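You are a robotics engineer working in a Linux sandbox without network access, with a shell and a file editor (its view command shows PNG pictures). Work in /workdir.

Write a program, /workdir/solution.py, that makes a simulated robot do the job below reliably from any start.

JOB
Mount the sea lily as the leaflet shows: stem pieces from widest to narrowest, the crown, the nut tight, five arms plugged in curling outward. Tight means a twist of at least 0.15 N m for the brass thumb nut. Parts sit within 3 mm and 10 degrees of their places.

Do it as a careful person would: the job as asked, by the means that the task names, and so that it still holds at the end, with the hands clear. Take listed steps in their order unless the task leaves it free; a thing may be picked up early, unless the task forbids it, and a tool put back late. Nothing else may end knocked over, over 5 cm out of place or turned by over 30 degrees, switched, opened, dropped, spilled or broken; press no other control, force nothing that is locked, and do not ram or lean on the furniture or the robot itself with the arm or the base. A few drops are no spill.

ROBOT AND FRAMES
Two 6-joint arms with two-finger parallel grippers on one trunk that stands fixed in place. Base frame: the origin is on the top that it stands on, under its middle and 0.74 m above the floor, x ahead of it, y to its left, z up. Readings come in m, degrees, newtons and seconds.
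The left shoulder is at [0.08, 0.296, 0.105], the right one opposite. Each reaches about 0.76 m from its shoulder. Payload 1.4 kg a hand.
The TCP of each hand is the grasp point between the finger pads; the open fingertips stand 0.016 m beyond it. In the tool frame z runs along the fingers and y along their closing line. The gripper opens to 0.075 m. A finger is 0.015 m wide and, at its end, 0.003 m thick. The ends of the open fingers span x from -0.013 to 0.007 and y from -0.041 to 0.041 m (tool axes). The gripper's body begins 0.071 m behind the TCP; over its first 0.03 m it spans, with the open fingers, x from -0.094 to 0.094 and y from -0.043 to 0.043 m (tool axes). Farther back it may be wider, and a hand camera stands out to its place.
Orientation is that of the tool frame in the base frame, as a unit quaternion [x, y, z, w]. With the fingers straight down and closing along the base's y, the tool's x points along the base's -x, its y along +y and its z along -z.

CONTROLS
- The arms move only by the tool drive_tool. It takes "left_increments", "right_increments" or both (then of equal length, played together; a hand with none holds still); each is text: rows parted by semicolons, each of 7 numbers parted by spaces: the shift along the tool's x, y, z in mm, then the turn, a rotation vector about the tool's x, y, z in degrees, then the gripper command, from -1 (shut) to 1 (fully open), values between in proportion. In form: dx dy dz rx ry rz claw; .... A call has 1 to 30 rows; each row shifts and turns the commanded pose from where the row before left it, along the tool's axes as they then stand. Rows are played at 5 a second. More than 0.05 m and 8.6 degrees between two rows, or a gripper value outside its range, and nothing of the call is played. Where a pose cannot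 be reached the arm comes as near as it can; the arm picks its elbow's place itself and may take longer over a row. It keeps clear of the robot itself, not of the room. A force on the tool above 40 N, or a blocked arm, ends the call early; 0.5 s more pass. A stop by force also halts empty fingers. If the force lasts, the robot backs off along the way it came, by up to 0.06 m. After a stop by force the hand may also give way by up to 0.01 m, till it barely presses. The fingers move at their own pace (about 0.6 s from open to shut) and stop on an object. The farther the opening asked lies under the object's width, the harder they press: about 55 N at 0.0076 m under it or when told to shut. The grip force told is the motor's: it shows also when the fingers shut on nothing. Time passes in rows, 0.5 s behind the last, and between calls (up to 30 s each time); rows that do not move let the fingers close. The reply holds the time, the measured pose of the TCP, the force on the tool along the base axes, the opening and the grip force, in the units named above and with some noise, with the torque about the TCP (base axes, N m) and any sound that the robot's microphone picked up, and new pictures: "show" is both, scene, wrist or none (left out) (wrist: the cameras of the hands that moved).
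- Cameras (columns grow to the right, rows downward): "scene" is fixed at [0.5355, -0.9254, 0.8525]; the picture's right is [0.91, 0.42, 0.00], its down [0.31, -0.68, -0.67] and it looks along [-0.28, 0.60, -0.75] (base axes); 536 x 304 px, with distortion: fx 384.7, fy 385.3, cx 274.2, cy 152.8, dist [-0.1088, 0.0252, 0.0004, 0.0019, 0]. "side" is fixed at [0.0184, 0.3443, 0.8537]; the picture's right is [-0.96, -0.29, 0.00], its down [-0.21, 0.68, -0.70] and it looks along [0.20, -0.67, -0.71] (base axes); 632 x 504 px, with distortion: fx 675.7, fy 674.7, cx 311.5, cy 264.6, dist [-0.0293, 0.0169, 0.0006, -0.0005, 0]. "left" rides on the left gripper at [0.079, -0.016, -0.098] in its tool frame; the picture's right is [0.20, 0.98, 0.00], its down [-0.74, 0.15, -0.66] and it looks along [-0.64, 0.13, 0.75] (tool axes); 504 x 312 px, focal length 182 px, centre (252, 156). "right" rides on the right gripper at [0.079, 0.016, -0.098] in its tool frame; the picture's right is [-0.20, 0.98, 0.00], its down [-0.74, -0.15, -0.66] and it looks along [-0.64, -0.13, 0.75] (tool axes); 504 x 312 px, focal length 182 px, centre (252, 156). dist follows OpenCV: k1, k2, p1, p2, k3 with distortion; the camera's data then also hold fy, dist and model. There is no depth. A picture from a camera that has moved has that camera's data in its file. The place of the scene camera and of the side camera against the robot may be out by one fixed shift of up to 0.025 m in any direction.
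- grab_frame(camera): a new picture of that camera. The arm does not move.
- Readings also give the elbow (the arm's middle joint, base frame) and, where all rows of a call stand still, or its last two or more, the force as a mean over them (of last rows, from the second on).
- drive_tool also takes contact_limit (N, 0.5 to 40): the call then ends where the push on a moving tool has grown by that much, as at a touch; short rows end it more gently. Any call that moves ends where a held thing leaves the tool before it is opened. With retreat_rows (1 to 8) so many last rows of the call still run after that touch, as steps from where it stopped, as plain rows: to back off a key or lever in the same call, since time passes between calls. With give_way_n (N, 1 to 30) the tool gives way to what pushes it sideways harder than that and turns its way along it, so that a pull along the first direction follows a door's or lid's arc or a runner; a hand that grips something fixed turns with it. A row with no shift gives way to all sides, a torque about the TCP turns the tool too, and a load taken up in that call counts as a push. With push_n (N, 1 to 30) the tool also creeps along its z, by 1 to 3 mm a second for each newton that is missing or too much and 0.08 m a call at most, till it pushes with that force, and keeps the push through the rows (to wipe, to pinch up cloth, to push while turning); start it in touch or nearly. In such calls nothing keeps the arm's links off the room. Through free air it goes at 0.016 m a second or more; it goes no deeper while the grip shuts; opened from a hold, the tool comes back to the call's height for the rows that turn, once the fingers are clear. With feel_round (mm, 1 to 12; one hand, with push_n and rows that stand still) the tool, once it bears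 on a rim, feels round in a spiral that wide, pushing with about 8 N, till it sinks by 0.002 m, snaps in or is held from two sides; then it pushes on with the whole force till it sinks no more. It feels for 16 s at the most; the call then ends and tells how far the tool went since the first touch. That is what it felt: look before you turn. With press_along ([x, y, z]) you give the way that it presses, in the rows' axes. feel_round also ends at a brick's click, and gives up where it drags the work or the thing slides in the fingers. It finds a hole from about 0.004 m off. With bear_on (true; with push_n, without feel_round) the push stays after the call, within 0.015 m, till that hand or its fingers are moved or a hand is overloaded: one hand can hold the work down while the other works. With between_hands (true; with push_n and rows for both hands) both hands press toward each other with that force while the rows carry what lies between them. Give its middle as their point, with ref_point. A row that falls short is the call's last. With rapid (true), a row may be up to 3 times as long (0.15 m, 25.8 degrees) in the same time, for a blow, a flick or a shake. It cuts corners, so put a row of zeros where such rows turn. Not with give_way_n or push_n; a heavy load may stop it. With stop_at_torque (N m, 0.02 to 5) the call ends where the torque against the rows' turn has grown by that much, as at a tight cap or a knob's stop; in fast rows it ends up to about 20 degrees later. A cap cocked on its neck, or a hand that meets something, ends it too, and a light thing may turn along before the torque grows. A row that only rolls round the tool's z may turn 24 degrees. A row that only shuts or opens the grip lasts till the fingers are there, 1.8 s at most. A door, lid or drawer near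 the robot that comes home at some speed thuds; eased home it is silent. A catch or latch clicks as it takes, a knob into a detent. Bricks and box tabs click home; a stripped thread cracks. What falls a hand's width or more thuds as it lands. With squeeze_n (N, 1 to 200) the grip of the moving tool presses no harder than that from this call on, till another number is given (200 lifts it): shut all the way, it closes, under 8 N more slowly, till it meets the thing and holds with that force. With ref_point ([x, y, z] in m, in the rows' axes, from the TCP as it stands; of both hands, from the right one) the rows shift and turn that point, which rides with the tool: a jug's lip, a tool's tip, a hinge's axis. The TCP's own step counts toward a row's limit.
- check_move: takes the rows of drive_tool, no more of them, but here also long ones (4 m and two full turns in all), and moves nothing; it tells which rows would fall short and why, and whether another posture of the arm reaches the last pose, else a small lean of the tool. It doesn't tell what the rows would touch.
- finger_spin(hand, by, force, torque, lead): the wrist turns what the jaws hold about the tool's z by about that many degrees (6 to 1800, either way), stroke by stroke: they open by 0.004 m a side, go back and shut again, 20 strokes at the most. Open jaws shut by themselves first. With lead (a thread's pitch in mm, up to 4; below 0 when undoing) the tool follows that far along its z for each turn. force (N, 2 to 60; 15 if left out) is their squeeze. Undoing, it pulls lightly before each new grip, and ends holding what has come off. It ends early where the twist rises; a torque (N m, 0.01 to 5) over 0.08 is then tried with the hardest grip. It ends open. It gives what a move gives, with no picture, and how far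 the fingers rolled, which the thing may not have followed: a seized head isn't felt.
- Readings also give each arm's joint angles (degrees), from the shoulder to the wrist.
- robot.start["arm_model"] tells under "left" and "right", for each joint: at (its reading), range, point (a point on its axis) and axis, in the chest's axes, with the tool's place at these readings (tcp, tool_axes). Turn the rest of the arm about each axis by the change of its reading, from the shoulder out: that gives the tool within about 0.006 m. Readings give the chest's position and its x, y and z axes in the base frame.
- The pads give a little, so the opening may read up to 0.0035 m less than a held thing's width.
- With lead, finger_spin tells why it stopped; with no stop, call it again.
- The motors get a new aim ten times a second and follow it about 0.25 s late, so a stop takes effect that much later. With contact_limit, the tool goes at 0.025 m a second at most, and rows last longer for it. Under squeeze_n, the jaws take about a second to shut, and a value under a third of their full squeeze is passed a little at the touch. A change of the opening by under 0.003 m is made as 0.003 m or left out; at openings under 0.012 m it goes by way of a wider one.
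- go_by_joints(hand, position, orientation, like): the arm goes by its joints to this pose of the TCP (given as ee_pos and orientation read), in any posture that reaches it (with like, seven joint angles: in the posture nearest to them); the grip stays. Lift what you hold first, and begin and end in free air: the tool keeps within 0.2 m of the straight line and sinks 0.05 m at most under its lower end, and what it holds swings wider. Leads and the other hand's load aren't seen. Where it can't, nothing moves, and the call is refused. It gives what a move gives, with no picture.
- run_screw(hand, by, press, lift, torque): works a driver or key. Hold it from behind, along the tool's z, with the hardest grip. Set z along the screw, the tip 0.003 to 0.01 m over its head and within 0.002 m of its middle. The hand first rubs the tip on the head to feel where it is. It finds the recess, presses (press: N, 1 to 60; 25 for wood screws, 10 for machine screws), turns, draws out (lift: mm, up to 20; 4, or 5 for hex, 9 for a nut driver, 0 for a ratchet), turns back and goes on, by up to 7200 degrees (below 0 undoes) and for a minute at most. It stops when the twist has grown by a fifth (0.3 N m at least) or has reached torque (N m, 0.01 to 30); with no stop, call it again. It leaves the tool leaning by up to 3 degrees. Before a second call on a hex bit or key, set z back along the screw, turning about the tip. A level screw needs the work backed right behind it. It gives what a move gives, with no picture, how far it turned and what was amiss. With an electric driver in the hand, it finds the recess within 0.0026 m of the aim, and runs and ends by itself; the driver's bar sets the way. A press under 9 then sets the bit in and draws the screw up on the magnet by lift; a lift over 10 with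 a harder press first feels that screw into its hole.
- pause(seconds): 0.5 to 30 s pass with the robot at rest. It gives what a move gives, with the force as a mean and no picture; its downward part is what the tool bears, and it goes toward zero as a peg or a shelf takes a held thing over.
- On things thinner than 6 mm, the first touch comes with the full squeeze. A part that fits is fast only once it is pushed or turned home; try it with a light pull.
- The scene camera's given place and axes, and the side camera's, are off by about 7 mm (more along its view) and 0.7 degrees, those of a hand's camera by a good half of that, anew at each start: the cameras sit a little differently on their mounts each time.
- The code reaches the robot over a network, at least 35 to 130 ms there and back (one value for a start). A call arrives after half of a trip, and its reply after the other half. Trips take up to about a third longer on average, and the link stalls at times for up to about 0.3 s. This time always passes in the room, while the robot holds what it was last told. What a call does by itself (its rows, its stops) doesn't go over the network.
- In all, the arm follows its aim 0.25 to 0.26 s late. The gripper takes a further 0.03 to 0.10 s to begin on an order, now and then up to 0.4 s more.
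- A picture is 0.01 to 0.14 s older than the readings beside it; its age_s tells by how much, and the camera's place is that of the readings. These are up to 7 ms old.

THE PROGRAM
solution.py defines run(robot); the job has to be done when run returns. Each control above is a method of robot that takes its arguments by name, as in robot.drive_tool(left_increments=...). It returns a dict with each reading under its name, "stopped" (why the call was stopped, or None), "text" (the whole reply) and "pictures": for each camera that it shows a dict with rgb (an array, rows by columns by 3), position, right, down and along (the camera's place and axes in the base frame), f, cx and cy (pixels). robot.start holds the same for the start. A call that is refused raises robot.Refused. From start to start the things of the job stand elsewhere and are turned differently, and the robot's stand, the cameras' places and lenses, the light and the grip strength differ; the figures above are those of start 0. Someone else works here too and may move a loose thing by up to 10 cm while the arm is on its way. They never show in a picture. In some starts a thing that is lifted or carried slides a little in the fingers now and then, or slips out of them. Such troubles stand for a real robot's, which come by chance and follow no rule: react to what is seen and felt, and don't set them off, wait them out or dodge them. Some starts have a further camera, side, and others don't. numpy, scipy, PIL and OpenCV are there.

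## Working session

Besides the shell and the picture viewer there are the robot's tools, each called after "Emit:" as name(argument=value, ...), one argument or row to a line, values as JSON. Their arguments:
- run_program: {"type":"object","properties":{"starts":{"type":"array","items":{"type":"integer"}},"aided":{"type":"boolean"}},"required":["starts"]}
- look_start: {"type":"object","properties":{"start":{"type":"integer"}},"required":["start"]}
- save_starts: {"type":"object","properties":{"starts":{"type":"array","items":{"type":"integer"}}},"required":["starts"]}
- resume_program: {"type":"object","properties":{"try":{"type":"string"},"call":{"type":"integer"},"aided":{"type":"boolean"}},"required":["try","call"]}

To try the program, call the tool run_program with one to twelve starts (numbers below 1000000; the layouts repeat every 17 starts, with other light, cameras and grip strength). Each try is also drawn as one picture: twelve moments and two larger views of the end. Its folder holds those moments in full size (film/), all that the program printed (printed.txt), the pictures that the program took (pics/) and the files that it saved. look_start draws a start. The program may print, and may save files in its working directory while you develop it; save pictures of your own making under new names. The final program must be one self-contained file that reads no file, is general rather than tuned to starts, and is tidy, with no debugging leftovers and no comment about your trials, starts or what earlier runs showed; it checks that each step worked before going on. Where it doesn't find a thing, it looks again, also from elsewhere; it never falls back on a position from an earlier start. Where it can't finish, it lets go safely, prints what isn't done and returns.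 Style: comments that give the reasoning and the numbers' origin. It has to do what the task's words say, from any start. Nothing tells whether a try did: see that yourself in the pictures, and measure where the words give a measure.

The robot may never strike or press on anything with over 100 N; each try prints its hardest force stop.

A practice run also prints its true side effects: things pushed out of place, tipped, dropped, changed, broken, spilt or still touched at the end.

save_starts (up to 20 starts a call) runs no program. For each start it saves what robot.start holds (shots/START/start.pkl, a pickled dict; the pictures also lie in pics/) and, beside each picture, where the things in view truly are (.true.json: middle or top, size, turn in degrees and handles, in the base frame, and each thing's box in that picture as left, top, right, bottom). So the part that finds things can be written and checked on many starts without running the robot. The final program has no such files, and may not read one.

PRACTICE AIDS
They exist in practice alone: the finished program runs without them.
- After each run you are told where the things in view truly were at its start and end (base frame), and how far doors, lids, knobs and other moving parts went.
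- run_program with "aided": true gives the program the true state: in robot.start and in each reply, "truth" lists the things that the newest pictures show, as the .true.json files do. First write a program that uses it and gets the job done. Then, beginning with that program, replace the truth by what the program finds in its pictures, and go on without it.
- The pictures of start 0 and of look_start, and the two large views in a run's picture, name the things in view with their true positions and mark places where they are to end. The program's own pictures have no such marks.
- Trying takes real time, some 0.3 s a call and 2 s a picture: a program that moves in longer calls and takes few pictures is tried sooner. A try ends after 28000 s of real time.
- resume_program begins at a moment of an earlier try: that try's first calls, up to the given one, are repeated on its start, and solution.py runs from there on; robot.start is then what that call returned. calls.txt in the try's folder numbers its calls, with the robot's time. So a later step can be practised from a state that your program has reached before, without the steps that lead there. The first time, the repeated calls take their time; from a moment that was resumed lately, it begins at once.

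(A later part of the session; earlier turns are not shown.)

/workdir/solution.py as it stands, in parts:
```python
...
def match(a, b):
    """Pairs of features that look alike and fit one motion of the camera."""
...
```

Emit:
run_program(
  starts=[53,54,56,65,68,69,70,71,72,73,74,75],
)

```text
start 53: the program ran to its end; ended at 1376 s after 615 calls; force stops 0; side effects: none; picture: runs/050_start53/film.png
truly, at the start (base frame, m): sea lily base middle [0.361, -0.298, 0.088], turned -53.0 degrees; widest stem piece middle [0.223, -0.361, 0.01], turned -82.0 degrees; wide stem piece middle [0.142, -0.254, 0.01], turned -49.0 degrees; middling stem piece middle [0.096, -0.181, 0.01], turned -8.0 degrees; narrow stem piece middle [0.157, -0.388, 0.01], turned -23.0 degrees; narrowest stem piece middle [0.244, -0.124, 0.01], turned -9.0 degrees; sea lily crown middle [0.361, -0.538, 0.015], turned -37.0 degrees; feathery arm middle [0.438, -0.417, 0.056], turned 47.0 degrees; feathery arm middle [0.463, -0.44, 0.056], turned 47.0 degrees; feathery arm middle [0.487, -0.463, 0.056], turned 47.0 degrees; feathery arm middle [0.512, -0.487, 0.056], turned 47.0 degrees; feathery arm middle [0.537, -0.51, 0.056], turned 47.0 degrees; brass thumb nut middle [0.273, -0.452, 0.006], turned -162.0 degrees; arm holder middle [0.475, -0.477, 0.011], turned -43.0 degrees
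truly, at the end (base frame, m): sea lily base middle [0.364, -0.293, 0.088], turned -46.0 degrees; widest stem piece middle [0.362, -0.296, 0.046], turned -32.0 degrees; wide stem piece middle [0.362, -0.296, 0.066], turned -68.0 degrees; middling stem piece middle [0.362, -0.295, 0.086], turned -41.0 degrees; narrow stem piece middle [0.363, -0.296, 0.106], turned 69.0 degrees; narrowest stem piece middle [0.362, -0.296, 0.126], turned -46.0 degrees; sea lily crown middle [0.363, -0.295, 0.151], turned 27.0 degrees; feathery arm middle [0.402, -0.29, 0.201], turned 9.0 degrees; feathery arm middle [0.369, -0.256, 0.201], turned 81.0 degrees; feathery arm middle [0.327, -0.278, 0.201], turned 153.0 degrees; feathery arm middle [0.335, -0.324, 0.201], turned -135.0 degrees; feathery arm middle [0.381, -0.331, 0.201], turned -63.0 degrees; brass thumb nut middle [0.362, -0.295, 0.172], turned -133.0 degrees; arm holder middle [0.474, -0.48, 0.011], turned -44.0 degrees
[89 156] moved wide stem piece [-1.21 -0.65  0.  ]
[614 1371] DONE [] 6.916 3.427
The sea lily is mounted.

start 54: the program ran to its end; ended at 1369 s after 603 calls; force stops 0; side effects: none; picture: runs/050_start54/film.png
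truly, at the start (base frame, m): sea lily base middle [0.368, -0.284, 0.088], turned -60.0 degrees; widest stem piece middle [0.199, -0.253, 0.01], turned -48.0 degrees; wide stem piece middle [0.266, -0.081, 0.01], turned -29.0 degrees; middling stem piece middle [0.118, -0.127, 0.01], turned -41.0 degrees; narrow stem piece middle [0.211, -0.32, 0.01], turned -9.0 degrees; narrowest stem piece middle [0.244, -0.147, 0.01], turned -44.0 degrees; sea lily crown middle [0.34, -0.496, 0.015], turned -49.0 degrees; feathery arm middle [0.508, -0.415, 0.056], turned 54.0 degrees; feathery arm middle [0.535, -0.435, 0.056], turned 54.0 degrees; feathery arm middle [0.563, -0.456, 0.056], turned 54.0 degrees; feathery arm middle [0.59, -0.476, 0.056], turned 54.0 degrees; feathery arm middle [0.617, -0.496, 0.056], turned 54.0 degrees; brass thumb nut middle [0.261, -0.358, 0.006], turned -150.0 degrees; sea lily leaflet middle [0.511, -0.045, 0.133], turned -40.0 degrees; arm holder middle [0.552, -0.47, 0.011], turned -36.0 degrees
truly, at the end (base frame, m): sea lily base middle [0.368, -0.286, 0.088], turned -54.0 degrees; widest stem piece middle [0.365, -0.287, 0.046], turned -18.0 degrees; wide stem piece middle [0.365, -0.287, 0.066], turned -65.0 degrees; middling stem piece middle [0.365, -0.288, 0.086], turned -86.0 degrees; narrow stem piece middle [0.365, -0.288, 0.106], turned 27.0 degrees; narrowest stem piece middle [0.365, -0.287, 0.126], turned -72.0 degrees; sea lily crown middle [0.365, -0.287, 0.151], turned 16.0 degrees; feathery arm middle [0.405, -0.289, 0.201], turned -2.0 degrees; feathery arm middle [0.378, -0.25, 0.201], turned 70.0 degrees; feathery arm middle [0.334, -0.263, 0.201], turned 142.0 degrees; feathery arm middle [0.332, -0.31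, 0.201], turned -146.0 degrees; feathery arm middle [0.375, -0.326, 0.201], turned -74.0 degrees; brass thumb nut middle [0.366, -0.288, 0.172], turned -151.0 degrees; sea lily leaflet middle [0.511, -0.045, 0.133], turned -40.0 degrees; arm holder middle [0.55, -0.469, 0.011], turned -35.0 degrees
[602 1366] DONE [] 7.026 -0.5519
The sea lily is mounted.

start 56: the program ran to its end; ended at 1436 s after 641 calls; force stops 0; side effects: none; picture: runs/050_start56/film.png
truly, at the start (base frame, m): sea lily base middle [0.382, -0.355, 0.088], turned -72.0 degrees; widest stem piece middle [0.161, -0.348, 0.01], turned -59.0 degrees; wide stem piece middle [0.333, -0.191, 0.01], turned -69.0 degrees; middling stem piece middle [0.18, -0.156, 0.01], turned -27.0 degrees; narrow stem piece middle [0.268, -0.468, 0.01], turned -43.0 degrees; narrowest stem piece middle [0.215, -0.282, 0.01], turned -56.0 degrees; sea lily crown middle [0.463, -0.537, 0.015], turned -73.0 degrees; feathery arm middle [0.591, -0.446, 0.056], turned 75.0 degrees; feathery arm middle [0.624, -0.455, 0.056], turned 75.0 degrees; feathery arm middle [0.657, -0.464, 0.056], turned 75.0 degrees; feathery arm middle [0.69, -0.472, 0.056], turned 75.0 degrees; feathery arm middle [0.723, -0.481, 0.056], turned 75.0 degrees; brass thumb nut middle [0.308, -0.514, 0.006], turned -106.0 degrees; clamp thumb nut middle [-0.113, 0.17, 0.007], turned -135.0 degrees
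truly, at the end (base frame, m): sea lily base middle [0.384, -0.355, 0.088], turned -65.0 degrees; widest stem piece middle [0.382, -0.356, 0.046], turned 0.0 degrees; wide stem piece middle [0.382, -0.357, 0.066], turned -94.0 degrees; middling stem piece middle [0.382, -0.357, 0.086], turned -62.0 degrees; narrow stem piece middle [0.382, -0.356, 0.106], turned -10.0 degrees; narrowest stem piece middle [0.381, -0.356, 0.126], turned -31.0 degrees; sea lily crown middle [0.382, -0.357, 0.151], turned -70.0 degrees; feathery arm middle [0.42, -0.369, 0.201], turned -16.0 degrees; feathery arm middle [0.404, -0.323, 0.201], turned 56.0 degrees; feathery arm middle [0.357, -0.325, 0.201], turned 128.0 degrees; feathery arm middle [0.344, -0.37, 0.201], turned -160.0 degrees; feathery arm middle [0.381, -0.396, 0.201], turned -88.0 degrees; brass thumb nut middle [0.381, -0.356, 0.172], turned -86.0 degrees; clamp thumb nut middle [-0.113, 0.17, 0.007], turned -135.0 degrees; arm holder middle [0.619, -0.5, 0.011], turned 3.0 degrees
[640 1433] DONE [] 6.613 -3.435
The sea lily is mounted.

start 65: the program ran to its end; ended at 1385 s after 600 calls; force stops 0; side effects: none; picture: runs/050_start65/film.png
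truly, at the start (base frame, m): sea lily base middle [0.421, -0.342, 0.088], turned -31.0 degrees; widest stem piece middle [0.227, -0.468, 0.01], turned -45.0 degrees; wide stem piece middle [0.324, -0.246, 0.01], turned -55.0 degrees; middling stem piece middle [0.202, -0.137, 0.01], turned -71.0 degrees; narrow stem piece middle [0.197, -0.361, 0.01], turned -21.0 degrees; narrowest stem piece middle [0.311, -0.392, 0.01], turned -59.0 degrees; sea lily crown middle [0.401, -0.531, 0.015], turned -83.0 degrees; feathery arm middle [0.526, -0.439, 0.056], turned 77.0 degrees; feathery arm middle [0.559, -0.447, 0.056], turned 77.0 degrees; feathery arm middle [0.593, -0.455, 0.056], turned 77.0 degrees; feathery arm middle [0.626, -0.463, 0.056], turned 77.0 degrees; feathery arm middle [0.659, -0.47, 0.056], turned 77.0 degrees; brass thumb nut middle [0.309, -0.458, 0.006], turned -145.0 degrees; clamp thumb nut middle [-0.113, 0.17, 0.007], turned -135.0 degrees; arm holder middle [0.588, -0.473, 0.011], turned -13.0 degrees
truly, at the end (base frame, m): sea lily base middle [0.422, -0.334, 0.088], turned -27.0 degrees; widest stem piece middle [0.422, -0.336, 0.046], turned -1.0 degrees; wide stem piece middle [0.422, -0.336, 0.066], turned -56.0 degrees; middling stem piece middle [0.421, -0.336, 0.086], turned -124.0 degrees; narrow stem piece middle [0.422, -0.336, 0.106], turned 38.0 degrees; narrowest stem piece middle [0.421, -0.336, 0.126], turned -43.0 degrees; sea lily crown middle [0.422, -0.336, 0.151], turned -30.0 degrees; feathery arm middle [0.459, -0.321, 0.201], turned 24.0 degrees; feathery arm middle [0.417, -0.297, 0.201], turned 96.0 degrees; feathery arm middle [0.383, -0.329, 0.201], turned 168.0 degrees; feathery arm middle [0.403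, -0.371, 0.201], turned -120.0 degrees; feathery arm middle [0.448, -0.367, 0.201], turned -48.0 degrees; brass thumb nut middle [0.422, -0.336, 0.172], turned -134.0 degrees; arm holder middle [0.575, -0.504, 0.011], turned -1.0 degrees; clamp thumb nut middle [-0.113, 0.17, 0.007], turned -135.0 degrees
[70 169] moved wide stem piece [-18.99 -63.07   0.  ]
[599 1382] DONE [] 3.497 -1.858
The sea lily is mounted.

start 68: the program ran to its end; ended at 1261 s after 548 calls; force stops 0; side effects: none; picture: runs/050_start68/film.png
truly, at the start (base frame, m): sea lily base middle [0.33, -0.26, 0.088], turned -54.0 degrees; widest stem piece middle [0.163, -0.26, 0.01], turned -56.0 degrees; wide stem piece middle [0.236, -0.085, 0.01], turned -50.0 degrees; middling stem piece middle [0.102, -0.186, 0.01], turned -78.0 degrees; narrow stem piece middle [0.153, -0.389, 0.01], turned -59.0 degrees; narrowest stem piece middle [0.283, -0.115, 0.01], turned -17.0 degrees; sea lily crown middle [0.317, -0.536, 0.015], turned -9.0 degrees; feathery arm middle [0.468, -0.415, 0.056], turned 67.0 degrees; feathery arm middle [0.5, -0.428, 0.056], turned 67.0 degrees; feathery arm middle [0.531, -0.442, 0.056], turned 67.0 degrees; feathery arm middle [0.562, -0.455, 0.056], turned 67.0 degrees; feathery arm middle [0.594, -0.468, 0.056], turned 67.0 degrees; brass thumb nut middle [0.239, -0.422, 0.006], turned -122.0 degrees; arm holder middle [0.524, -0.459, 0.011], turned -23.0 degrees
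truly, at the end (base frame, m): sea lily base middle [0.333, -0.257, 0.088], turned -48.0 degrees; widest stem piece middle [0.332, -0.259, 0.046], turned -23.0 degrees; wide stem piece middle [0.331, -0.259, 0.066], turned -90.0 degrees; middling stem piece middle [0.331, -0.259, 0.086], turned -95.0 degrees; narrow stem piece middle [0.331, -0.259, 0.106], turned 38.0 degrees; narrowest stem piece middle [0.332, -0.259, 0.126], turned -46.0 degrees; sea lily crown middle [0.332, -0.26, 0.151], turned 21.0 degrees; feathery arm middle [0.372, -0.258, 0.201], turned 3.0 degrees; feathery arm middle [0.342, -0.221, 0.201], turned 75.0 degrees; feathery arm middle [0.298, -0.239, 0.201], turned 147.0 degrees; feathery arm middle [0.301, -0.285, 0.201], turned -141.0 degrees; feathery arm middle [0.346, -0.297, 0.201], turned -69.0 degrees; brass thumb nut middle [0.332, -0.259, 0.172], turned -90.0 degrees; arm holder middle [0.523, -0.459, 0.011], turned -23.0 degrees
[547 1258] DONE [] 5.575 -0.6285
The sea lily is mounted.

start 69: the program ran to its end; ended at 1350 s after 559 calls; force stops 0; side effects: none; picture: runs/050_start69/film.png
truly, at the start (base frame, m): sea lily base middle [0.358, -0.306, 0.088], turned -45.0 degrees; widest stem piece middle [0.246, -0.226, 0.01], turned -60.0 degrees; wide stem piece middle [0.213, -0.091, 0.01], turned -57.0 degrees; middling stem piece middle [0.137, -0.18, 0.01], turned -26.0 degrees; narrow stem piece middle [0.184, -0.149, 0.01], turned -31.0 degrees; narrowest stem piece middle [0.331, -0.144, 0.01], turned -51.0 degrees; sea lily crown middle [0.357, -0.532, 0.015], turned -53.0 degrees; feathery arm middle [0.466, -0.42, 0.056], turned 53.0 degrees; feathery arm middle [0.493,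 -0.44, 0.056], turned 53.0 degrees; feathery arm middle [0.52, -0.46, 0.056], turned 53.0 degrees; feathery arm middle [0.547, -0.48, 0.056], turned 53.0 degrees; feathery arm middle [0.575, -0.501, 0.056], turned 53.0 degrees; brass thumb nut middle [0.304, -0.422, 0.006], turned -101.0 degrees; sea lily leaflet middle [0.49, -0.017, 0.133], turned -41.0 degrees; arm holder middle [0.509, -0.475, 0.011], turned -37.0 degrees
truly, at the end (base frame, m): sea lily base middle [0.36, -0.3, 0.088], turned -38.0 degrees; widest stem piece middle [0.359, -0.302, 0.046], turned -79.0 degrees; wide stem piece middle [0.359, -0.302, 0.066], turned -101.0 degrees; middling stem piece middle [0.358, -0.302, 0.086], turned -44.0 degrees; narrow stem piece middle [0.359, -0.302, 0.106], turned -83.0 degrees; narrowest stem piece middle [0.359, -0.303, 0.126], turned -80.0 degrees; sea lily crown middle [0.359, -0.303, 0.151], turned -41.0 degrees; feathery arm middle [0.398, -0.294, 0.201], turned 13.0 degrees; feathery arm middle [0.362, -0.263, 0.201], turned 85.0 degrees; feathery arm middle [0.322, -0.288, 0.201], turned 157.0 degrees; feathery arm middle [0.333, -0.333, 0.201], turned -131.0 degrees; feathery arm middle [0.378, -0.338, 0.201], turned -59.0 degrees; brass thumb nut middle [0.359, -0.302, 0.172], turned -90.0 degrees; sea lily leaflet middle [0.49, -0.017, 0.133], turned -41.0 degrees; arm holder middle [0.508, -0.473, 0.011], turned -36.0 degrees
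[164 362] not seen crown 0.06107 [ -0.3  -10.73   0.     0.     0.     0.  ]
[558 1347] DONE [] 6.576 -1.376
The sea lily is mounted.

start 70: the program ran to its end; ended at 1225 s after 572 calls; force stops 0; side effects: none; picture: runs/050_start70/film.png
truly, at the start (base frame, m): sea lily base middle [0.361, -0.298, 0.088], turned -53.0 degrees; widest stem piece middle [0.223, -0.361, 0.01], turned -82.0 degrees; wide stem piece middle [0.142, -0.254, 0.01], turned -49.0 degrees; middling stem piece middle [0.096, -0.181, 0.01], turned -8.0 degrees; narrow stem piece middle [0.157, -0.388, 0.01], turned -23.0 degrees; narrowest stem piece middle [0.244, -0.124, 0.01], turned -9.0 degrees; sea lily crown middle [0.361, -0.538, 0.015], turned -37.0 degrees; feathery arm middle [0.438, -0.417, 0.056], turned 47.0 degrees; feathery arm middle [0.463, -0.44, 0.056], turned 47.0 degrees; feathery arm middle [0.487, -0.463, 0.056], turned 47.0 degrees; feathery arm middle [0.512, -0.487, 0.056], turned 47.0 degrees; feathery arm middle [0.537, -0.51, 0.056], turned 47.0 degrees; brass thumb nut middle [0.273, -0.452, 0.006], turned -162.0 degrees; arm holder middle [0.475, -0.477, 0.011], turned -43.0 degrees
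truly, at the end (base frame, m): sea lily base middle [0.362, -0.295, 0.088], turned -48.0 degrees; widest stem piece middle [0.36, -0.297, 0.046], turned -44.0 degrees; wide stem piece middle [0.36, -0.297, 0.066], turned -72.0 degrees; middling stem piece middle [0.36, -0.297, 0.086], turned -41.0 degrees; narrow stem piece middle [0.36, -0.297, 0.106], turned 67.0 degrees; narrowest stem piece middle [0.36, -0.296, 0.126], turned -49.0 degrees; sea lily crown middle [0.36, -0.297, 0.151], turned 20.0 degrees; feathery arm middle [0.4, -0.297, 0.201], turned 2.0 degrees; feathery arm middle [0.371, -0.259, 0.201], turned 74.0 degrees; feathery arm middle [0.326, -0.276, 0.201], turned 146.0 degrees; feathery arm middle [0.329, -0.322, 0.201], turned -142.0 degrees; feathery arm middle [0.374, -0.334, 0.201], turned -70.0 degrees; brass thumb nut middle [0.36, -0.297, 0.172], turned -143.0 degrees; arm holder middle [0.473, -0.478, 0.011], turned -43.0 degrees
[92 133] moved wide stem piece [-0.79  0.49  0.  ]
[571 1219] DONE [] 5.46 -2.253
The sea lily is mounted.

start 71: the program ran to its end; ended at 1435 s after 660 calls; force stops 0; side effects: none; picture: runs/050_start71/film.png
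truly, at the start (base frame, m): sea lily base middle [0.368, -0.284, 0.088], turned -60.0 degrees; widest stem piece middle [0.199, -0.253, 0.01], turned -48.0 degrees; wide stem piece middle [0.266, -0.081, 0.01], turned -29.0 degrees; middling stem piece middle [0.118, -0.127, 0.01], turned -41.0 degrees; narrow stem piece middle [0.211, -0.32, 0.01], turned -9.0 degrees; narrowest stem piece middle [0.244, -0.147, 0.01], turned -44.0 degrees; sea lily crown middle [0.34, -0.496, 0.015], turned -49.0 degrees; feathery arm middle [0.508, -0.415, 0.056], turned 54.0 degrees; feathery arm middle [0.535, -0.435, 0.056], turned 54.0 degrees; feathery arm middle [0.563, -0.456, 0.056], turned 54.0 degrees; feathery arm middle [0.59, -0.476, 0.056], turned 54.0 degrees; feathery arm middle [0.617, -0.496, 0.056], turned 54.0 degrees; brass thumb nut middle [0.261, -0.358, 0.006], turned -150.0 degrees; sea lily leaflet middle [0.511, -0.045, 0.133], turned -40.0 degrees; arm holder middle [0.552, -0.47, 0.011], turned -36.0 degrees
truly, at the end (base frame, m): sea lily base middle [0.369, -0.282, 0.088], turned -55.0 degrees; widest stem piece middle [0.367, -0.284, 0.046], turned -38.0 degrees; wide stem piece middle [0.366, -0.283, 0.066], turned -84.0 degrees; middling stem piece middle [0.366, -0.283, 0.086], turned -85.0 degrees; narrow stem piece middle [0.366, -0.284, 0.106], turned 25.0 degrees; narrowest stem piece middle [0.366, -0.284, 0.126], turned -74.0 degrees; sea lily crown middle [0.367, -0.284, 0.151], turned 14.0 degrees; feathery arm middle [0.407, -0.287, 0.201], turned -4.0 degrees; feathery arm middle [0.381, -0.247, 0.201], turned 68.0 degrees; feathery arm middle [0.336, -0.259, 0.201], turned 140.0 degrees; feathery arm middle [0.333, -0.305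, 0.201], turned -148.0 degrees; feathery arm middle [0.377, -0.323, 0.201], turned -76.0 degrees; brass thumb nut middle [0.367, -0.284, 0.172], turned -158.0 degrees; sea lily leaflet middle [0.511, -0.045, 0.133], turned -40.0 degrees; arm holder middle [0.55, -0.47, 0.011], turned -36.0 degrees
[659 1432] DONE [] 5.447 -0.3942
The sea lily is mounted.

start 72: the program ran to its end; ended at 1306 s after 603 calls; force stops 0; side effects: none; picture: runs/050_start72/film.png
truly, at the start (base frame, m): sea lily base middle [0.338, -0.247, 0.088], turned -32.0 degrees; widest stem piece middle [0.155, -0.276, 0.01], turned -26.0 degrees; wide stem piece middle [0.227, -0.093, 0.01], turned -29.0 degrees; middling stem piece middle [0.076, -0.125, 0.01], turned -29.0 degrees; narrow stem piece middle [0.24, -0.375, 0.01], turned -26.0 degrees; narrowest stem piece middle [0.176, -0.161, 0.01], turned -37.0 degrees; sea lily crown middle [0.301, -0.523, 0.015], turned -45.0 degrees; feathery arm middle [0.506, -0.383, 0.056], turned 15.0 degrees; feathery arm middle [0.515, -0.415, 0.056], turned 15.0 degrees; feathery arm middle [0.524, -0.448, 0.056], turned 15.0 degrees; feathery arm middle [0.532, -0.481, 0.056], turned 15.0 degrees; feathery arm middle [0.541, -0.514, 0.056], turned 15.0 degrees; brass thumb nut middle [0.194, -0.425, 0.006], turned -130.0 degrees; arm holder middle [0.506, -0.453, 0.011], turned -75.0 degrees; sea lily leaflet middle [0.502, -0.124, 0.133], turned -45.0 degrees
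truly, at the end (base frame, m): sea lily base middle [0.344, -0.239, 0.088], turned -24.0 degrees; widest stem piece middle [0.344, -0.241, 0.046], turned 49.0 degrees; wide stem piece middle [0.344, -0.242, 0.066], turned -64.0 degrees; middling stem piece middle [0.343, -0.242, 0.086], turned -78.0 degrees; narrow stem piece middle [0.344, -0.241, 0.106], turned 16.0 degrees; narrowest stem piece middle [0.343, -0.242, 0.126], turned -49.0 degrees; sea lily crown middle [0.344, -0.242, 0.151], turned 46.0 degrees; feathery arm middle [0.379, -0.224, 0.201], turned 28.0 degrees; feathery arm middle [0.337, -0.202, 0.201], turned 100.0 degrees; feathery arm middle [0.304, -0.236, 0.201], turned 172.0 degrees; feathery arm middle [0.327, -0.277, 0.201], turned -116.0 degrees; feathery arm middle [0.371, -0.27, 0.201], turned -44.0 degrees; brass thumb nut middle [0.343, -0.242, 0.172], turned -78.0 degrees; arm holder middle [0.504, -0.453, 0.011], turned -75.0 degrees; sea lily leaflet middle [0.502, -0.124, 0.133], turned -45.0 degrees
[69 102] moved widest stem piece [0.02 0.13 0.  ]
[96 155] moved wide stem piece [13.95 -7.72  0.  ]
[602 1301] DONE [] 7.86 -1.547
The sea lily is mounted.

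start 73: the program ran to its end; ended at 1527 s after 702 calls; force stops 0; side effects: none; picture: runs/050_start73/film.png
truly, at the start (base frame, m): sea lily base middle [0.382, -0.355, 0.088], turned -72.0 degrees; widest stem piece middle [0.161, -0.348, 0.01], turned -59.0 degrees; wide stem piece middle [0.333, -0.191, 0.01], turned -69.0 degrees; middling stem piece middle [0.18, -0.156, 0.01], turned -27.0 degrees; narrow stem piece middle [0.268, -0.468, 0.01], turned -43.0 degrees; narrowest stem piece middle [0.215, -0.282, 0.01], turned -56.0 degrees; sea lily crown middle [0.463, -0.537, 0.015], turned -73.0 degrees; feathery arm middle [0.591, -0.446, 0.056], turned 75.0 degrees; feathery arm middle [0.624, -0.455, 0.056], turned 75.0 degrees; feathery arm middle [0.657, -0.464, 0.056], turned 75.0 degrees; feathery arm middle [0.69, -0.472, 0.056], turned 75.0 degrees; feathery arm middle [0.723, -0.481, 0.056], turned 75.0 degrees; brass thumb nut middle [0.308, -0.514, 0.006], turned -106.0 degrees
truly, at the end (base frame, m): sea lily base middle [0.388, -0.358, 0.088], turned -66.0 degrees; widest stem piece middle [0.386, -0.36, 0.046], turned -13.0 degrees; wide stem piece middle [0.385, -0.36, 0.066], turned -93.0 degrees; middling stem piece middle [0.385, -0.36, 0.086], turned -65.0 degrees; narrow stem piece middle [0.386, -0.36, 0.106], turned -8.0 degrees; narrowest stem piece middle [0.385, -0.36, 0.126], turned -30.0 degrees; sea lily crown middle [0.386, -0.36, 0.151], turned -67.0 degrees; feathery arm middle [0.424, -0.37, 0.201], turned -13.0 degrees; feathery arm middle [0.406, -0.326, 0.201], turned 59.0 degrees; feathery arm middle [0.359, -0.331, 0.201], turned 131.0 degrees; feathery arm middle [0.349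, -0.377, 0.201], turned -157.0 degrees; feathery arm middle [0.388, -0.4, 0.201], turned -85.0 degrees; brass thumb nut middle [0.385, -0.36, 0.172], turned -100.0 degrees
[58 90] moved widest stem piece [-1.5   0.65  0.  ]
[701 1523] DONE [] 5.935 1.179
The sea lily is mounted.

start 74: the program ran to its end; ended at 1328 s after 596 calls; force stops 0; side effects: none; picture: runs/050_start74/film.png
truly, at the start (base frame, m): sea lily base middle [0.338, -0.255, 0.088], turned -44.0 degrees; widest stem piece middle [0.159, -0.268, 0.01], turned -32.0 degrees; wide stem piece middle [0.247, -0.162, 0.01], turned -58.0 degrees; middling stem piece middle [0.132, -0.099, 0.01], turned -79.0 degrees; narrow stem piece middle [0.158, -0.357, 0.01], turned -63.0 degrees; narrowest stem piece middle [0.213, -0.117, 0.01], turned -63.0 degrees; sea lily crown middle [0.305, -0.485, 0.015], turned -53.0 degrees; feathery arm middle [0.486, -0.403, 0.056], turned 22.0 degrees; feathery arm middle [0.498, -0.434, 0.056], turned 22.0 degrees; feathery arm middle [0.511, -0.466, 0.056], turned 22.0 degrees; feathery arm middle [0.523, -0.498, 0.056], turned 22.0 degrees; feathery arm middle [0.536, -0.529, 0.056], turned 22.0 degrees; brass thumb nut middle [0.238, -0.422, 0.006], turned -125.0 degrees; arm holder middle [0.494, -0.473, 0.011], turned -68.0 degrees; sea lily leaflet middle [0.456, -0.07, 0.133], turned -54.0 degrees
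truly, at the end (base frame, m): sea lily base middle [0.343, -0.254, 0.088], turned -39.0 degrees; widest stem piece middle [0.341, -0.257, 0.046], turned -27.0 degrees; wide stem piece middle [0.342, -0.257, 0.066], turned -84.0 degrees; middling stem piece middle [0.342, -0.256, 0.086], turned -138.0 degrees; narrow stem piece middle [0.341, -0.257, 0.106], turned 26.0 degrees; narrowest stem piece middle [0.342, -0.257, 0.126], turned -103.0 degrees; sea lily crown middle [0.342, -0.257, 0.151], turned 29.0 degrees; feathery arm middle [0.381, -0.25, 0.201], turned 11.0 degrees; feathery arm middle [0.346, -0.218, 0.201], turned 83.0 degrees; feathery arm middle [0.305, -0.241, 0.201], turned 155.0 degrees; feathery arm middle [0.315, -0.287, 0.201], turned -133.0 degrees; feathery arm middle [0.36, -0.293, 0.201], turned -61.0 degrees; brass thumb nut middle [0.342, -0.257, 0.172], turned -98.0 degrees; arm holder middle [0.492, -0.47, 0.011], turned -69.0 degrees; sea lily leaflet middle [0.456, -0.07, 0.133], turned -54.0 degrees
[58 97] moved widest stem piece [ 1.01  1.58 -0.  ]
[595 1323] DONE [] 5.073 -2.405
The sea lily is mounted.

start 75: the program ran to its end; ended at 1227 s after 549 calls; force stops 0; side effects: none; picture: runs/050_start75/film.png
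truly, at the start (base frame, m): sea lily base middle [0.366, -0.255, 0.088], turned -62.0 degrees; widest stem piece middle [0.181, -0.246, 0.01], turned -46.0 degrees; wide stem piece middle [0.303, -0.081, 0.01], turned -25.0 degrees; middling stem piece middle [0.127, -0.094, 0.01], turned -13.0 degrees; narrow stem piece middle [0.149, -0.357, 0.01], turned -11.0 degrees; narrowest stem piece middle [0.199, -0.155, 0.01], turned -62.0 degrees; sea lily crown middle [0.411, -0.507, 0.015], turned -32.0 degrees; feathery arm middle [0.462, -0.396, 0.056], turned 70.0 degrees; feathery arm middle [0.494, -0.407, 0.056], turned 70.0 degrees; feathery arm middle [0.526, -0.418, 0.056], turned 70.0 degrees; feathery arm middle [0.558, -0.43, 0.056], turned 70.0 degrees; feathery arm middle [0.59, -0.441, 0.056], turned 70.0 degrees; brass thumb nut middle [0.326, -0.429, 0.006], turned -161.0 degrees; arm holder middle [0.52, -0.436, 0.011], turned -20.0 degrees
truly, at the end (base frame, m): sea lily base middle [0.367, -0.254, 0.088], turned -56.0 degrees; widest stem piece middle [0.365, -0.256, 0.046], turned -20.0 degrees; wide stem piece middle [0.365, -0.257, 0.066], turned -69.0 degrees; middling stem piece middle [0.365, -0.256, 0.086], turned -75.0 degrees; narrow stem piece middle [0.365, -0.256, 0.106], turned 29.0 degrees; narrowest stem piece middle [0.365, -0.256, 0.126], turned -98.0 degrees; sea lily crown middle [0.365, -0.256, 0.151], turned 12.0 degrees; feathery arm middle [0.405, -0.259, 0.201], turned -6.0 degrees; feathery arm middle [0.382, -0.22, 0.201], turned 66.0 degrees; feathery arm middle [0.335, -0.23, 0.201], turned 138.0 degrees; feathery arm middle [0.33, -0.275, 0.201], turned -150.0 degrees; feathery arm middle [0.373, -0.295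, 0.201], turned -78.0 degrees; brass thumb nut middle [0.365, -0.256, 0.172], turned -144.0 degrees; arm holder middle [0.52, -0.436, 0.011], turned -19.0 degrees
[118 214] moved narrow stem piece [-0.12  0.15  0.  ]
[548 1224] DONE [] 5.707 -2.86
The sea lily is mounted.
```

```bash
cd /workdir && cp solution.py dev/sol050.py && cp -r src dev/src_050 && cat src/b_view.py && sed -n 125,155p src/c_find.py && tail -8 src/c_find.py && sed -n 55,80p src/d_t_parts.py; python3 -m pyflakes --version; python3 -m pycodestyle --version
```

```text
# ---------------------------------------------------------------- pictures

def gripper_mask(shape):
    """False where the hand camera sees its own gripper, wide open."""
    outline = [(203, 133), (220, 233), (257, 253), (320, 250), (297, 117), (313, 117), (420, 217),
               (390, 287), (367, 312), (143, 312), (110, 263), (133, 213)]
    mask = np.ones(shape, np.uint8)
    cv2.fillPoly(mask, [np.array(outline, np.int32)], 0)
    return cv2.erode(mask, np.ones((21, 21), np.uint8)) > 0  # the mount varies by about 10 px


class View:
    """One picture of the right hand's camera and the true pose that it was taken from."""

    def __init__(self, model, reply, side):
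        picture = reply['pictures']['right']
        self.rgb = picture['rgb'].astype(np.float32) * model.gains
        self.f, self.centre = picture['f'], np.array([picture['cx'], picture['cy']]) - 0.5
        self.q, self.side = model.joints(reply), side.copy()
        self.tool = model.tool(self.q, self.side)
        self.pose = self.tool @ model.mount()
        self.free = gripper_mask(self.rgb.shape[:2])
        self.features, self.matches = None, {}

    @property
    def eye(self):
        return self.pose[:3, 3]

    def pixels(self, points):
        local = (points - self.eye) @ self.pose[:3, :3]
        return local[..., :2] / np.maximum(local[..., 2:], 1e-3) * self.f + self.centre

    def rays(self, pixels):
        flat = (np.asarray(pixels) - self.centre) / self.f
        rays = np.concatenate([flat, np.ones_like(flat[..., :1])], -1) @ self.pose[:3, :3].T
        return rays / norm(rays)[..., None]

    def slide(self, point, z):
        """The point at height z that shows at the same pixel."""
        return self.eye + (point - self.eye) * (z - self.eye[2]) / (point[2] - self.eye[2])

    def sees(self, points, past_gripper=True):
        size = np.array(self.free.shape[::-1])
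        at = self.pixels(points)
        inside = ((at > 2) & (at < size - 3)).all(-1)
        if not past_gripper:
            return inside
        at = np.clip(at, 0, size - 1).astype(int)
        return inside & self.free[at[..., 1], at[..., 0]]

    def colours(self, points, image=None):
        return sample(self.rgb if image is None else image, self.pixels(points))


def sample(image, pixels):
    flat = pixels.reshape(-1, 2).astype(np.float32)
    grid = np.resize(flat, (-(-len(flat) // 1000) * 1000, 2)).reshape(-1, 1000, 2)  # remap wants short rows
    values = cv2.remap(image, grid, None, cv2.INTER_CUBIC, borderMode=cv2.BORDER_REPLICATE)
    return values.reshape(grid.shape[0] * 1000, -1)[:len(flat)].reshape(*pixels.shape[:-1], -1)


def level_grid(middle, half, step, z):
    a = np.arange(-half, half + step / 2, step)
    x, y = np.meshgrid(a + middle[0], a + middle[1], indexing='ij')
    return np.stack([x, y, np.full_like(x, z)], -1)


# ---------------------------------------------------------------- calibration

def find_features(view):
    # The pictures are small, so they are doubled first. SIFT's places are a quarter pixel off.
    grey = cv2.cvtColor(view.rgb, cv2.COLOR_RGB2GRAY).clip(0, 255).astype(np.uint8)
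    grey = cv2.resize(grey, None, fx=2, fy=2, interpolation=cv2.INTER_CUBIC)
    mask = cv2.resize(view.free.astype(np.uint8), grey.shape[::-1], interpolation=cv2.INTER_NEAREST)
    keys, words = cv2.SIFT_create(1500, contrastThreshold=0.015).detectAndCompute(grey, mask)
    if len(keys) < 2:
        return np.zeros((2, 2)), np.zeros((2, 128), np.float32)
    return (np.array([k.pt for k in keys]) + 0.25) / 2 - 0.5, np.sqrt(words / words.sum(1, keepdims=True))


def match(a, b):
    """Pairs of features that look alike and fit one motion of the camera."""
    likeness = a.features[1] @ b.features[1].T
    best, rows = likeness.argmax(1), np.arange(len(likeness))
    top = likeness[rows, best].copy()
    mutual = likeness.argmax(0)[best] == rows
    likeness[rows, best] = 0
    pairs = np.c_[rows, best][mutual & (1 - top < 0.6 * (1 - likeness.max(1)))]
    if len(pairs) < 12:
        return []
    lens = np.array([[a.f, 0, a.centre[0]], [0, a.f, a.centre[1]], [0, 0, 1]])
    _, good = cv2.findEssentialMat(a.features[0][pairs[:, 0]], b.features[0][pairs[:, 1]], lens,
                                   cv2.RANSAC, 0.999, 0.7)
    return [] if good is None or good.sum() < 12 else pairs[good[:, 0] > 0].tolist()


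def feature_tracks(views):
    """For each spot of the room that shows in three pictures or more, its (picture, pixel) pairs."""
    parent = {}

    def root(node):
        while parent.setdefault(node, node) != node:
            node = parent[node]
        return node

    for i, a in enumerate(views):
        a.features = a.features or find_features(a)
        for j, b in enumerate(views[:i]):
            if b not in a.matches:
                a.matches[b] = match(a, b) if a.pose[:3, 2] @ b.pose[:3, 2] > 0.3 else []
            for m, n in a.matches[b]:
                parent[root((i, m))] = root((j, n))
    groups = {}
    for node in list(parent):
        groups.setdefault(root(node), []).append(node)
    return [[(i, views[i].features[0][k]) for i, k in group] for group in groups.values()
            if len(group) == len({i for i, _ in group}) >= 3]


def triangulate(views, track):
    eyes = np.array([views[i].eye for i, _ in track])
    rays = np.array([views[i].rays(at) for i, at in track])
    across = EYE - rays[:, :, None] * rays[:, None]
    point = np.linalg.solve(across.sum(0) + 1e-9 * EYE, np.einsum('nab,nb->a', across, eyes))
    if ((point - eyes) * rays).sum(1).min() < 0.05 or norm(point) > 6:
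        return eyes[0] + 1.5 * rays[0]
    return point


def calibrate(model, views, marks=(), rounds=20):
    """Bundle adjustment: moves the room's spots, the cameras and the arm's errors until all agree.

    marks are (height, track) of spots whose height over the table is known; they level the frame.
    Returns the spots that are well placed, and the median misfit in pixels.
    """
    tracks = feature_tracks(views) + [track for _, track in marks]
    spots = np.array([triangulate(views, track) for track in tracks])
    n, m, p = len(views), len(spots), len(model.x)
    first = spots.copy()
    hold = np.full((m, 3), 0.25)  # a weak tie keeps far spots from running away
    for k, (height, _) in enumerate(marks, m - len(marks)):
        first[k, 2], hold[k, 2] = height, 1 / 0.0002 ** 2
    cam = np.array([i for track in tracks for i, _ in track])
    spot = np.array([k for k, track in enumerate(tracks) for _ in track])
    seen = np.array([at for track in tracks for _, at in track])
    trust = np.tile([1 / 0.0003 ** 2] * 3 + [1 / np.radians(0.05) ** 2] * 3, n)  # how well the model holds
    f, centre = views[0].f, views[0].centre

    def expected(x):
        mount = model.mount(x)
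        return [model.tool(v.q, v.side, x) @ mount for v in views]

    for turn in range(rounds):
        if turn % 7 == 0:
            now = expected(model.x)
            slope = np.array([np.concatenate([gap(a, b) for a, b in zip(now, expected(model.x + 1e-5 * e))])
                              for e in np.eye(p)]).T / 1e-5
        poses = np.array([v.pose for v in views])
        axes, arm = poses[cam, :3, :3], spots[spot] - poses[cam, :3, 3]
        local = np.einsum('nk,nkl->nl', arm, axes)
        depth = np.maximum(local[:, 2:], 0.02)
        miss = seen - (local[:, :2] / depth * f + centre)
        scale = max(0.4, 10 * 0.75 ** (turn * 20 / rounds))  # outliers are weeded out gradually
        weight = 1 / (1 + (norm(miss) / scale) ** 2) ** (1 if turn < 0.7 * rounds else 2) / 0.3 ** 2
        by_local = np.concatenate([np.eye(2) * (f / depth)[:, None], (-local[:, :2] * f / depth ** 2)[..., None]], 2)
        by_spot = by_local @ axes.transpose(0, 2, 1)
        both = np.concatenate([by_spot, -by_spot, np.cross(by_spot, arm[:, None])], 2)
        hess = np.einsum('n,nab,nac->nbc', weight, both, both)
        grad = np.einsum('n,nab,na->nb', weight, both, miss)
        spot_hess, spot_grad = np.zeros((m, 3, 3)), hold * (first - spots)
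        cam_hess, cam_grad, cross = np.zeros((n, 6, 6)), np.zeros((n, 6)), np.zeros((m, n, 6, 3))
        np.add.at(spot_hess, spot, hess[:, :3, :3])
        np.add.at(spot_grad, spot, grad[:, :3])
        np.add.at(cam_hess, cam, hess[:, 3:, 3:])
        np.add.at(cam_grad, cam, grad[:, 3:])
        np.add.at(cross, (spot, cam), hess[:, 3:, :3])
        damping = hold + (25 / norm(spots - poses[0, :3, 3]) ** 2)[:, None]
        loose = np.linalg.inv(spot_hess + EYE * damping[:, None])
        cross = cross.reshape(m, 6 * n, 3)
        carried = cross @ loose

        # The spots are eliminated; the cameras' poses and the model's numbers remain.
        tie = np.c_[np.eye(6 * n), -slope]
        off = np.concatenate([gap(v.pose, pose) for v, pose in zip(views, expected(model.x))])
        a, b = tie.T @ (trust[:, None] * tie), tie.T @ (trust * off)
        a[:6 * n, :6 * n] += block_diag(*cam_hess) - np.tensordot(carried, cross, ([0, 2], [0, 2]))
        b[:6 * n] += cam_grad.ravel() - np.einsum('mab,mb->a', carried, spot_grad)
        a[6 * n:, 6 * n:] += np.diag(model.SPREAD ** -2)
        b[6 * n:] += (model.TYPICAL - model.x) / model.SPREAD ** 2
        step = np.linalg.solve(a, b)
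        spots += np.einsum('mab,mb->ma', loose, spot_grad - np.einsum('mab,a->mb', cross, step[:6 * n]))
        model.x = model.x + step[6 * n:]
        for view, change in zip(views, step[:6 * n].reshape(n, 6)):
            view.pose = stepped(view.pose, change)
    for view in views:
        view.tool = view.pose @ inverse(model.mount())
    firm = (np.bincount(spot, norm(miss) < 0.7, m) >= 3) & (np.trace(loose, axis1=1, axis2=2) < 0.004 ** 2)
    return spots[firm], np.median(norm(miss))

    return discs


def group_discs(discs, within):
    """Sightings sorted into one list for each thing, the nearest sighting first."""
    groups = []
    for disc in sorted(discs, key=lambda d: norm(d.top - d.view.eye)):
        for group in groups:
            if group[0].kind == disc.kind and norm(group[0].top - disc.top) < within:
                group.append(disc)
                break
        else:
            groups.append([disc])
    return groups


def level_marks(views):
    """The parts' bores, whose heights are known, as marks for calibrate()."""
    groups = group_discs([d for view in views for d in find_discs(view)], 0.018)
    return [(group[0].top[2], [(views.index(d.view), d.view.pixels(d.top)) for d in group])
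            for group in groups if len({d.view for d in group}) == len(group) > 1]


def socket_outlines(x, z, sockets):
    """Sockets of a crown at (x, y, yaw): 6.4 by 4.5 mm, 21.25 mm from its middle."""
    corners = np.array([(-3.2, -2.25, 0), (3.2, -2.25, 0), (3.2, 2.25, 0), (-3.2, 2.25, 0)]) / 1000 + [SOCKET_OUT, 0, 0]
    sides = [polygon(place(frame([x[0], x[1], z], rot(UP * x[2]) @ yawed(72 * k)), corners), 4, 0.22) for k in sockets]
    return np.vstack([points for points, _ in sides]), np.vstack([directions for _, directions in sides])


def shows_nut(view, top):


def rim_share(view, top, radius):
    """How much of the far rim of a stem piece with its top there shows pale against the slab or the table."""
    angles, image = bearing(top - view.eye) + np.r_[-90:-24:5, 25:91:5], 30 * np.log(pale(view.rgb) + 5)
    x, _, good = fit_edges(lambda x: [(view, image, *circle(x, radius, angles), 1)], top, [0.001, 0.001, 0.002], (4, 2, 1.2))
    inner, outer = (pale(view.colours(circle(x, radius + out, angles)[0])) for out in (-0.002, 0.003))
    return (good & (inner > 1.4 * outer)).mean() * (norm(x - top) < 0.0045)


def settled(name, pose):
    """How a part comes to rest on the table that is let go of in this pose."""
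    tilt = ARCH if name == 'arm' else rot([0, np.arccos(np.sign(pose[2, 2]) * stands(pose)), 0])
    pose = frame(pose[:3, 3], yawed(bearing(pose[:3, 2])) @ tilt)
    return shifted(pose, -lowest(name, pose) * UP)


def waist(name, pose):
    """Where a loose part is best gripped, and the way that its axis runs there.

    That is the crown's rim, 8 mm under the top of what stands, and the middle of what lies.
    """
    if name == 'arm':
        low, high = place(pose, ARM[[6, 7], :3])
        return (low + high) / 2, high - low
    end = 1 if name == 'crown' else round(pose[2, 2])
    return place(pose, end * (PARTS[name].height / 2 - 0.008) * UP), pose[:3, 2]


def pinched(name, held):
    """How a part lies in the hand once the pads have closed on it: they turn an arm's curl away from the gripper."""
    if name != 'arm' or abs(held[1, 1]) > 0.9:
        return held
    at, along = waist(name, held)
python3.13: No module named pyflakes
python3.13: No module named pycodestyle
```

View /workdir/runs/050_start73/film.png

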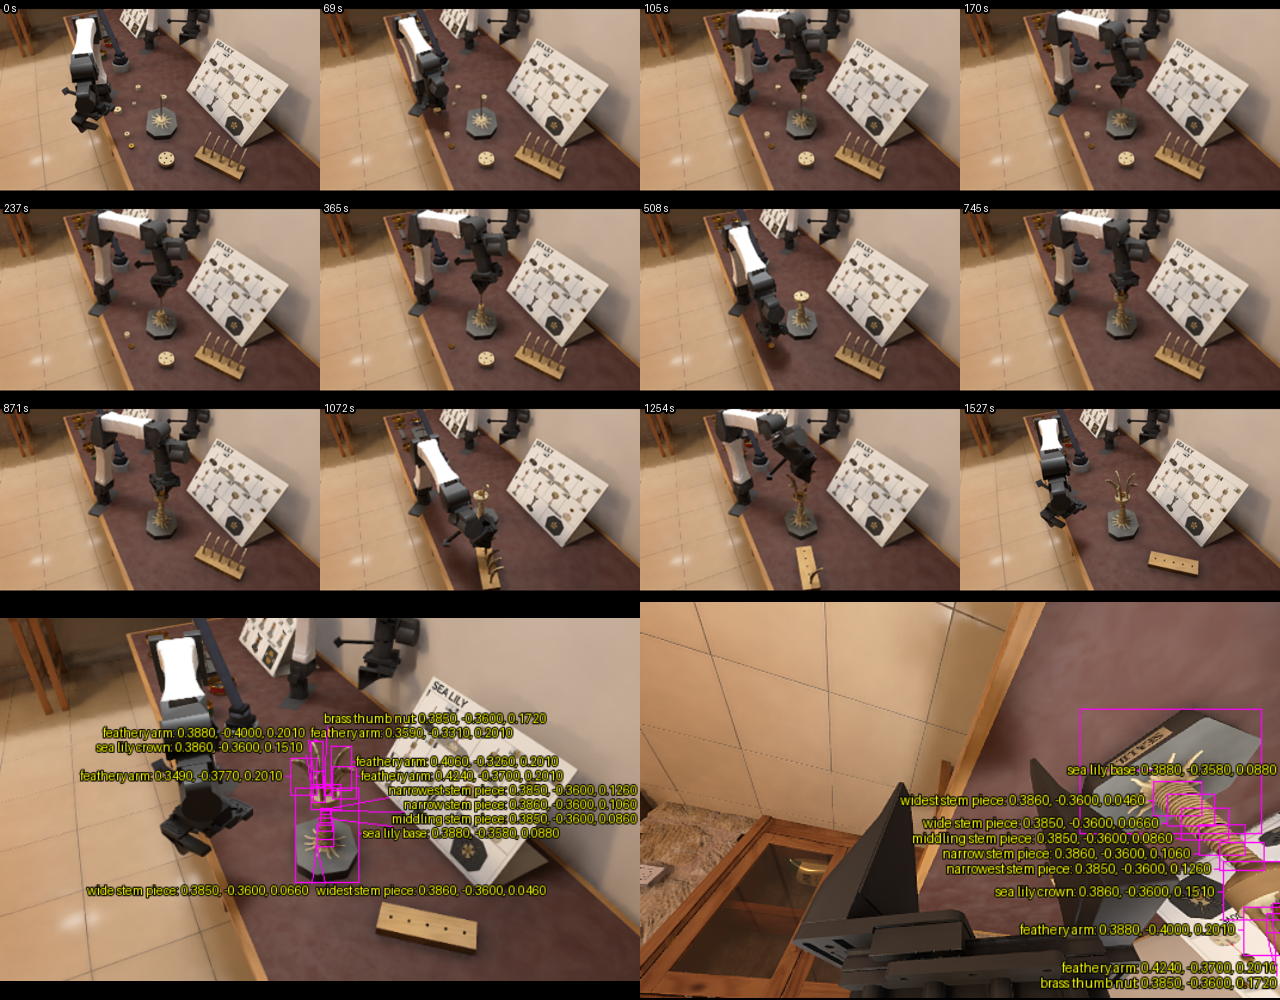

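```bash
cd /workdir && cat > dev/final.py <<'E'
import ast,glob,re,sys
s=''.join(open(f).read() for f in sorted(glob.glob('/workdir/src/[a-y]_*.py')))
s=''.join(l for l in s.splitlines(True) if not re.match(r'\s*(say\(|save\(|self\.views = )',l))
out=sys.argv[1] if len(sys.argv)>1 else '/workdir/solution.py'
open(out,'w').write(s);T=ast.parse(s)
assert not re.search(r'\b(say|save|truth|_tb|open)\(',s)
names=[n.id for n in ast.walk(T) if isinstance(n,ast.Name) and isinstance(n.ctx,ast.Load)]+[n.attr for n in ast.walk(T) if isinstance(n,ast.Attribute) and isinstance(n.ctx,ast.Load)]
for n in ast.walk(T):
    if isinstance(n,(ast.FunctionDef,ast.ClassDef)) and n.name not in names+['run','__init__']: print('unused def',n.name)
    if isinstance(n,ast.alias) and (n.asname or n.name) not in names: print('unused import',n.name)
    if isinstance(n,ast.Attribute) and isinstance(n.ctx,ast.Store) and n.attr not in names: print('unused attr',n.attr)
    if isinstance(n,ast.FunctionDef):
        L={m.id for m in ast.walk(n) if isinstance(m,ast.Name) and isinstance(m.ctx,ast.Load)}
        S={m.id for m in ast.walk(n) if isinstance(m,ast.Name) and isinstance(m.ctx,ast.Store)}|{a.arg for a in n.args.args}
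        if S-L-{'_','self'}: print('unused in',n.name,S-L-{'_','self'})
for n in T.body:
    if isinstance(n,ast.Assign):
        for m in ast.walk(n):
            if isinstance(m,ast.Name) and isinstance(m.ctx,ast.Store) and m.id not in names: print('unused const',m.id)
L=s.split('\n');print(len(L),'lines;',sum(len(l)>120 for l in L),'over 120')
E
python3 dev/final.py /tmp/final.py; awk 'length>120 {print FNR": "$0}' /tmp/final.py
```

```text
unused in balance_colours {'image'}
unused in survey {'again'}
unused in pick {'there'}
unused in align_crown {'again'}
unused in screw_nut {'stroke', 'turned'}
unused in look_at_holder {'before'}
unused in return_holder {'again'}
unused in check_arms {'again'}
unused in plug_fallen_arm {'again'}
unused attr force
2363 lines; 39 over 120
473:             slopes.append((sign * change.mean(2) if sign else norm(change))[:, 3:-3] * view.sees(points, False)[:, None])
606:     x, _, good = fit_edges(lambda x: [(view, image, *circle(x, radius, angles), 1)], top, [0.001, 0.001, 0.002], (4, 2, 1.2))
614:                                (80, 39.7, 26), (30, 67.7, 26), (-49.9, 60.1, 26)]) / 1000, np.array([-0.31, -0.05]), False, 0.68)
704:         parting = np.vstack([across(*edge[:4], np.array([-3, 2]))[1][..., 0] for edge in edges(x, tinted, 1)]) @ [-1, 1] > 10
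712:     fits = [fit_shape(views, shape, fit_shape(views, shape, x, (8, 4))[1]) for x in search_shape(views, shape, middle, half)]
759:     return [(height / 2, radius)] + ([(-0.0045, 0.0285), (-height / 2, 0.009)] if name == 'crown' else [(-height / 2, radius)])
846:     """For each pixel 1 on ivory or brass, -1 on anything else, and 0 where the gripper or a known block hides the table."""
870:         width = np.interp(ARM[:, 2:3], [-0.004, 0, 0.02, 0.05, 0.07, 0.081], [0.003, 0.0043, 0.005, 0.007, 0.007, 0.004])
888:     return floor_at(places) + np.max([radius * norm(turns[:, :2, 2]) - z * turns[:, 2, 2] for z, radius in rings(name)], 0)
893:     # (roll, tilt): an arm lies on either side or arches; the crown stands, lies on its bevel or its rim, or is upside down.
894:     rests = {'arm': [(0, 90), (180, 90), (-90, 69)], 'crown': [(0, 0), (0, 28), (0, 90), (0, 180)]}.get(name, [(0, 0), (0, 90)])
896:     angles = np.c_[dice.choice(rests, count) + leaning[:, None] * dice.normal(0, (180, 20), (count, 2)), dice.uniform(0, 360, count)]
933:         scores, middles = scored(new, places[parent] + (turns[parent] - new) @ pivot + 0.004 * steps[:, 3:], leaning[parent])
1196:                    for out, z, lean in ((0.26, 0.32, 42), (0.4, 0.25, 35), (0.17, 0.23, 25), (0.18, 0.13, 5), (0.4, 0.33, 52))
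1201:             q = ends[0] + dice.choice([0, 0, 0.5, 1, 1]) * (ends[1] - ends[0]) + dice.normal(0, dice.choice([0.06, 0.15, 0.3]), 6)
1217:             return clearance(balls, blocks) > min(margin, *(t + 0.15 * norm(balls - b).mean() for t, b in zip(tight, balls_at)))
1378:                     blocks.append(block(middle, SLAB_TOP + 0.001, 0.001, (norm(side) / 2, 0.025), np.radians(bearing(side))))
1405:             if clearance(self.hand.balls(q, opening, NO_LOAD) + margin * np.r_[UP, 0], blocks + margin * RAISED) < margin:
1411:     def look_at(self, point, distances, twists=(0, 20, -20, 40, -40), slopes=(42, 35, 50, 28, 58), liked=lambda eye: True):
1506:         self.holder[2] = np.radians(self.turn_to(self.holder) + wrap(np.degrees(self.holder[2]) - self.turn_to(self.holder), 180))
1518:         """Looks closely from two sides for a part that is thought to lie in about this pose. False if it is not there."""
1523:         for view in islice((view for view in chain(sides, self.tour(point)) if view is not None and view.sees(point)), 2):
1547:             guesses = [(score, pose) for score, pose in guesses if norm(waist(name, pose)[0] - waist(name, best)[0]) > 0.04]
1576:         if not self.clear(way[::-1], opening_for(name), self.blocks(but=[name, 'foot'] + ['slab'] * bool(grasp[2, 3] > 0.038))):
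1632:             rise = max(0.0005 - lowest(name, pose), low_grip(goal[:3, :3], name) - 0.001 * (name != 'arm') - goal[2, 3]) * UP
1712:         """Gets a part into the hand so that it can be brought to its place. `anew`: what is known of it may be wrong."""
1835:         """Returns the nut's underside (tool frame), the hand's axes, and how far the nut has slid down in the fingers."""
1848:         """Runs the nut down in strokes about the rod, until the twist has grown by nearly twice the 0.15 N m asked for."""
1853:             return frame(self.rod + (z + slid) * UP + yawed(turn) @ (self.bias / 2 - axes @ point) + self.bias / 2, yawed(turn) @ axes)
1925:         by_end = [(start @ grip, grip, 0.075) for grip in self.end_grips() if gets_to(start @ grip, 0.075, self.waiting)]
1939:             for grasp, grip, opening in by_end + (by_arm(round(np.degrees(goal[2] - self.holder[2]))) if self.waiting else []):
1990:             return any(self.clear([flat_pose(x) @ grip for x in places], 0.075, blocks, 0.008) for grip in self.end_grips())
2104:             self.crown = np.r_[self.base[:2], crown[2] + np.radians(along) if self.base_turns or not turned else self.crown[2]]
2117:         """An arm has not stayed in if its socket shows: with its edges, and less than half as bright as the top beside it."""
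2179:             self.swing_round(self.crown, by, np.clip(back, by / 8000, -by / 8000) * (self.base_turns and norm(back) < 0.04))
2211:         """Takes the held arm over a free socket, and returns its number. The nut tells whether the lily is still there."""
2289:         """Frees the hand after a step has failed. Unless it is to `keep` what it holds, it sets that down on the table."""
2306:             ways = [self.way_out(hand.pose), shifted(hand.pose, 0.03 * UP), backed(hand.pose), shifted(hand.pose, 0.012 * UP)]
2337:                 if not (fallen and self.attempt(self.plug_fallen_arm, tries=2) or self.waiting and self.attempt(self.plug_arm)):
```

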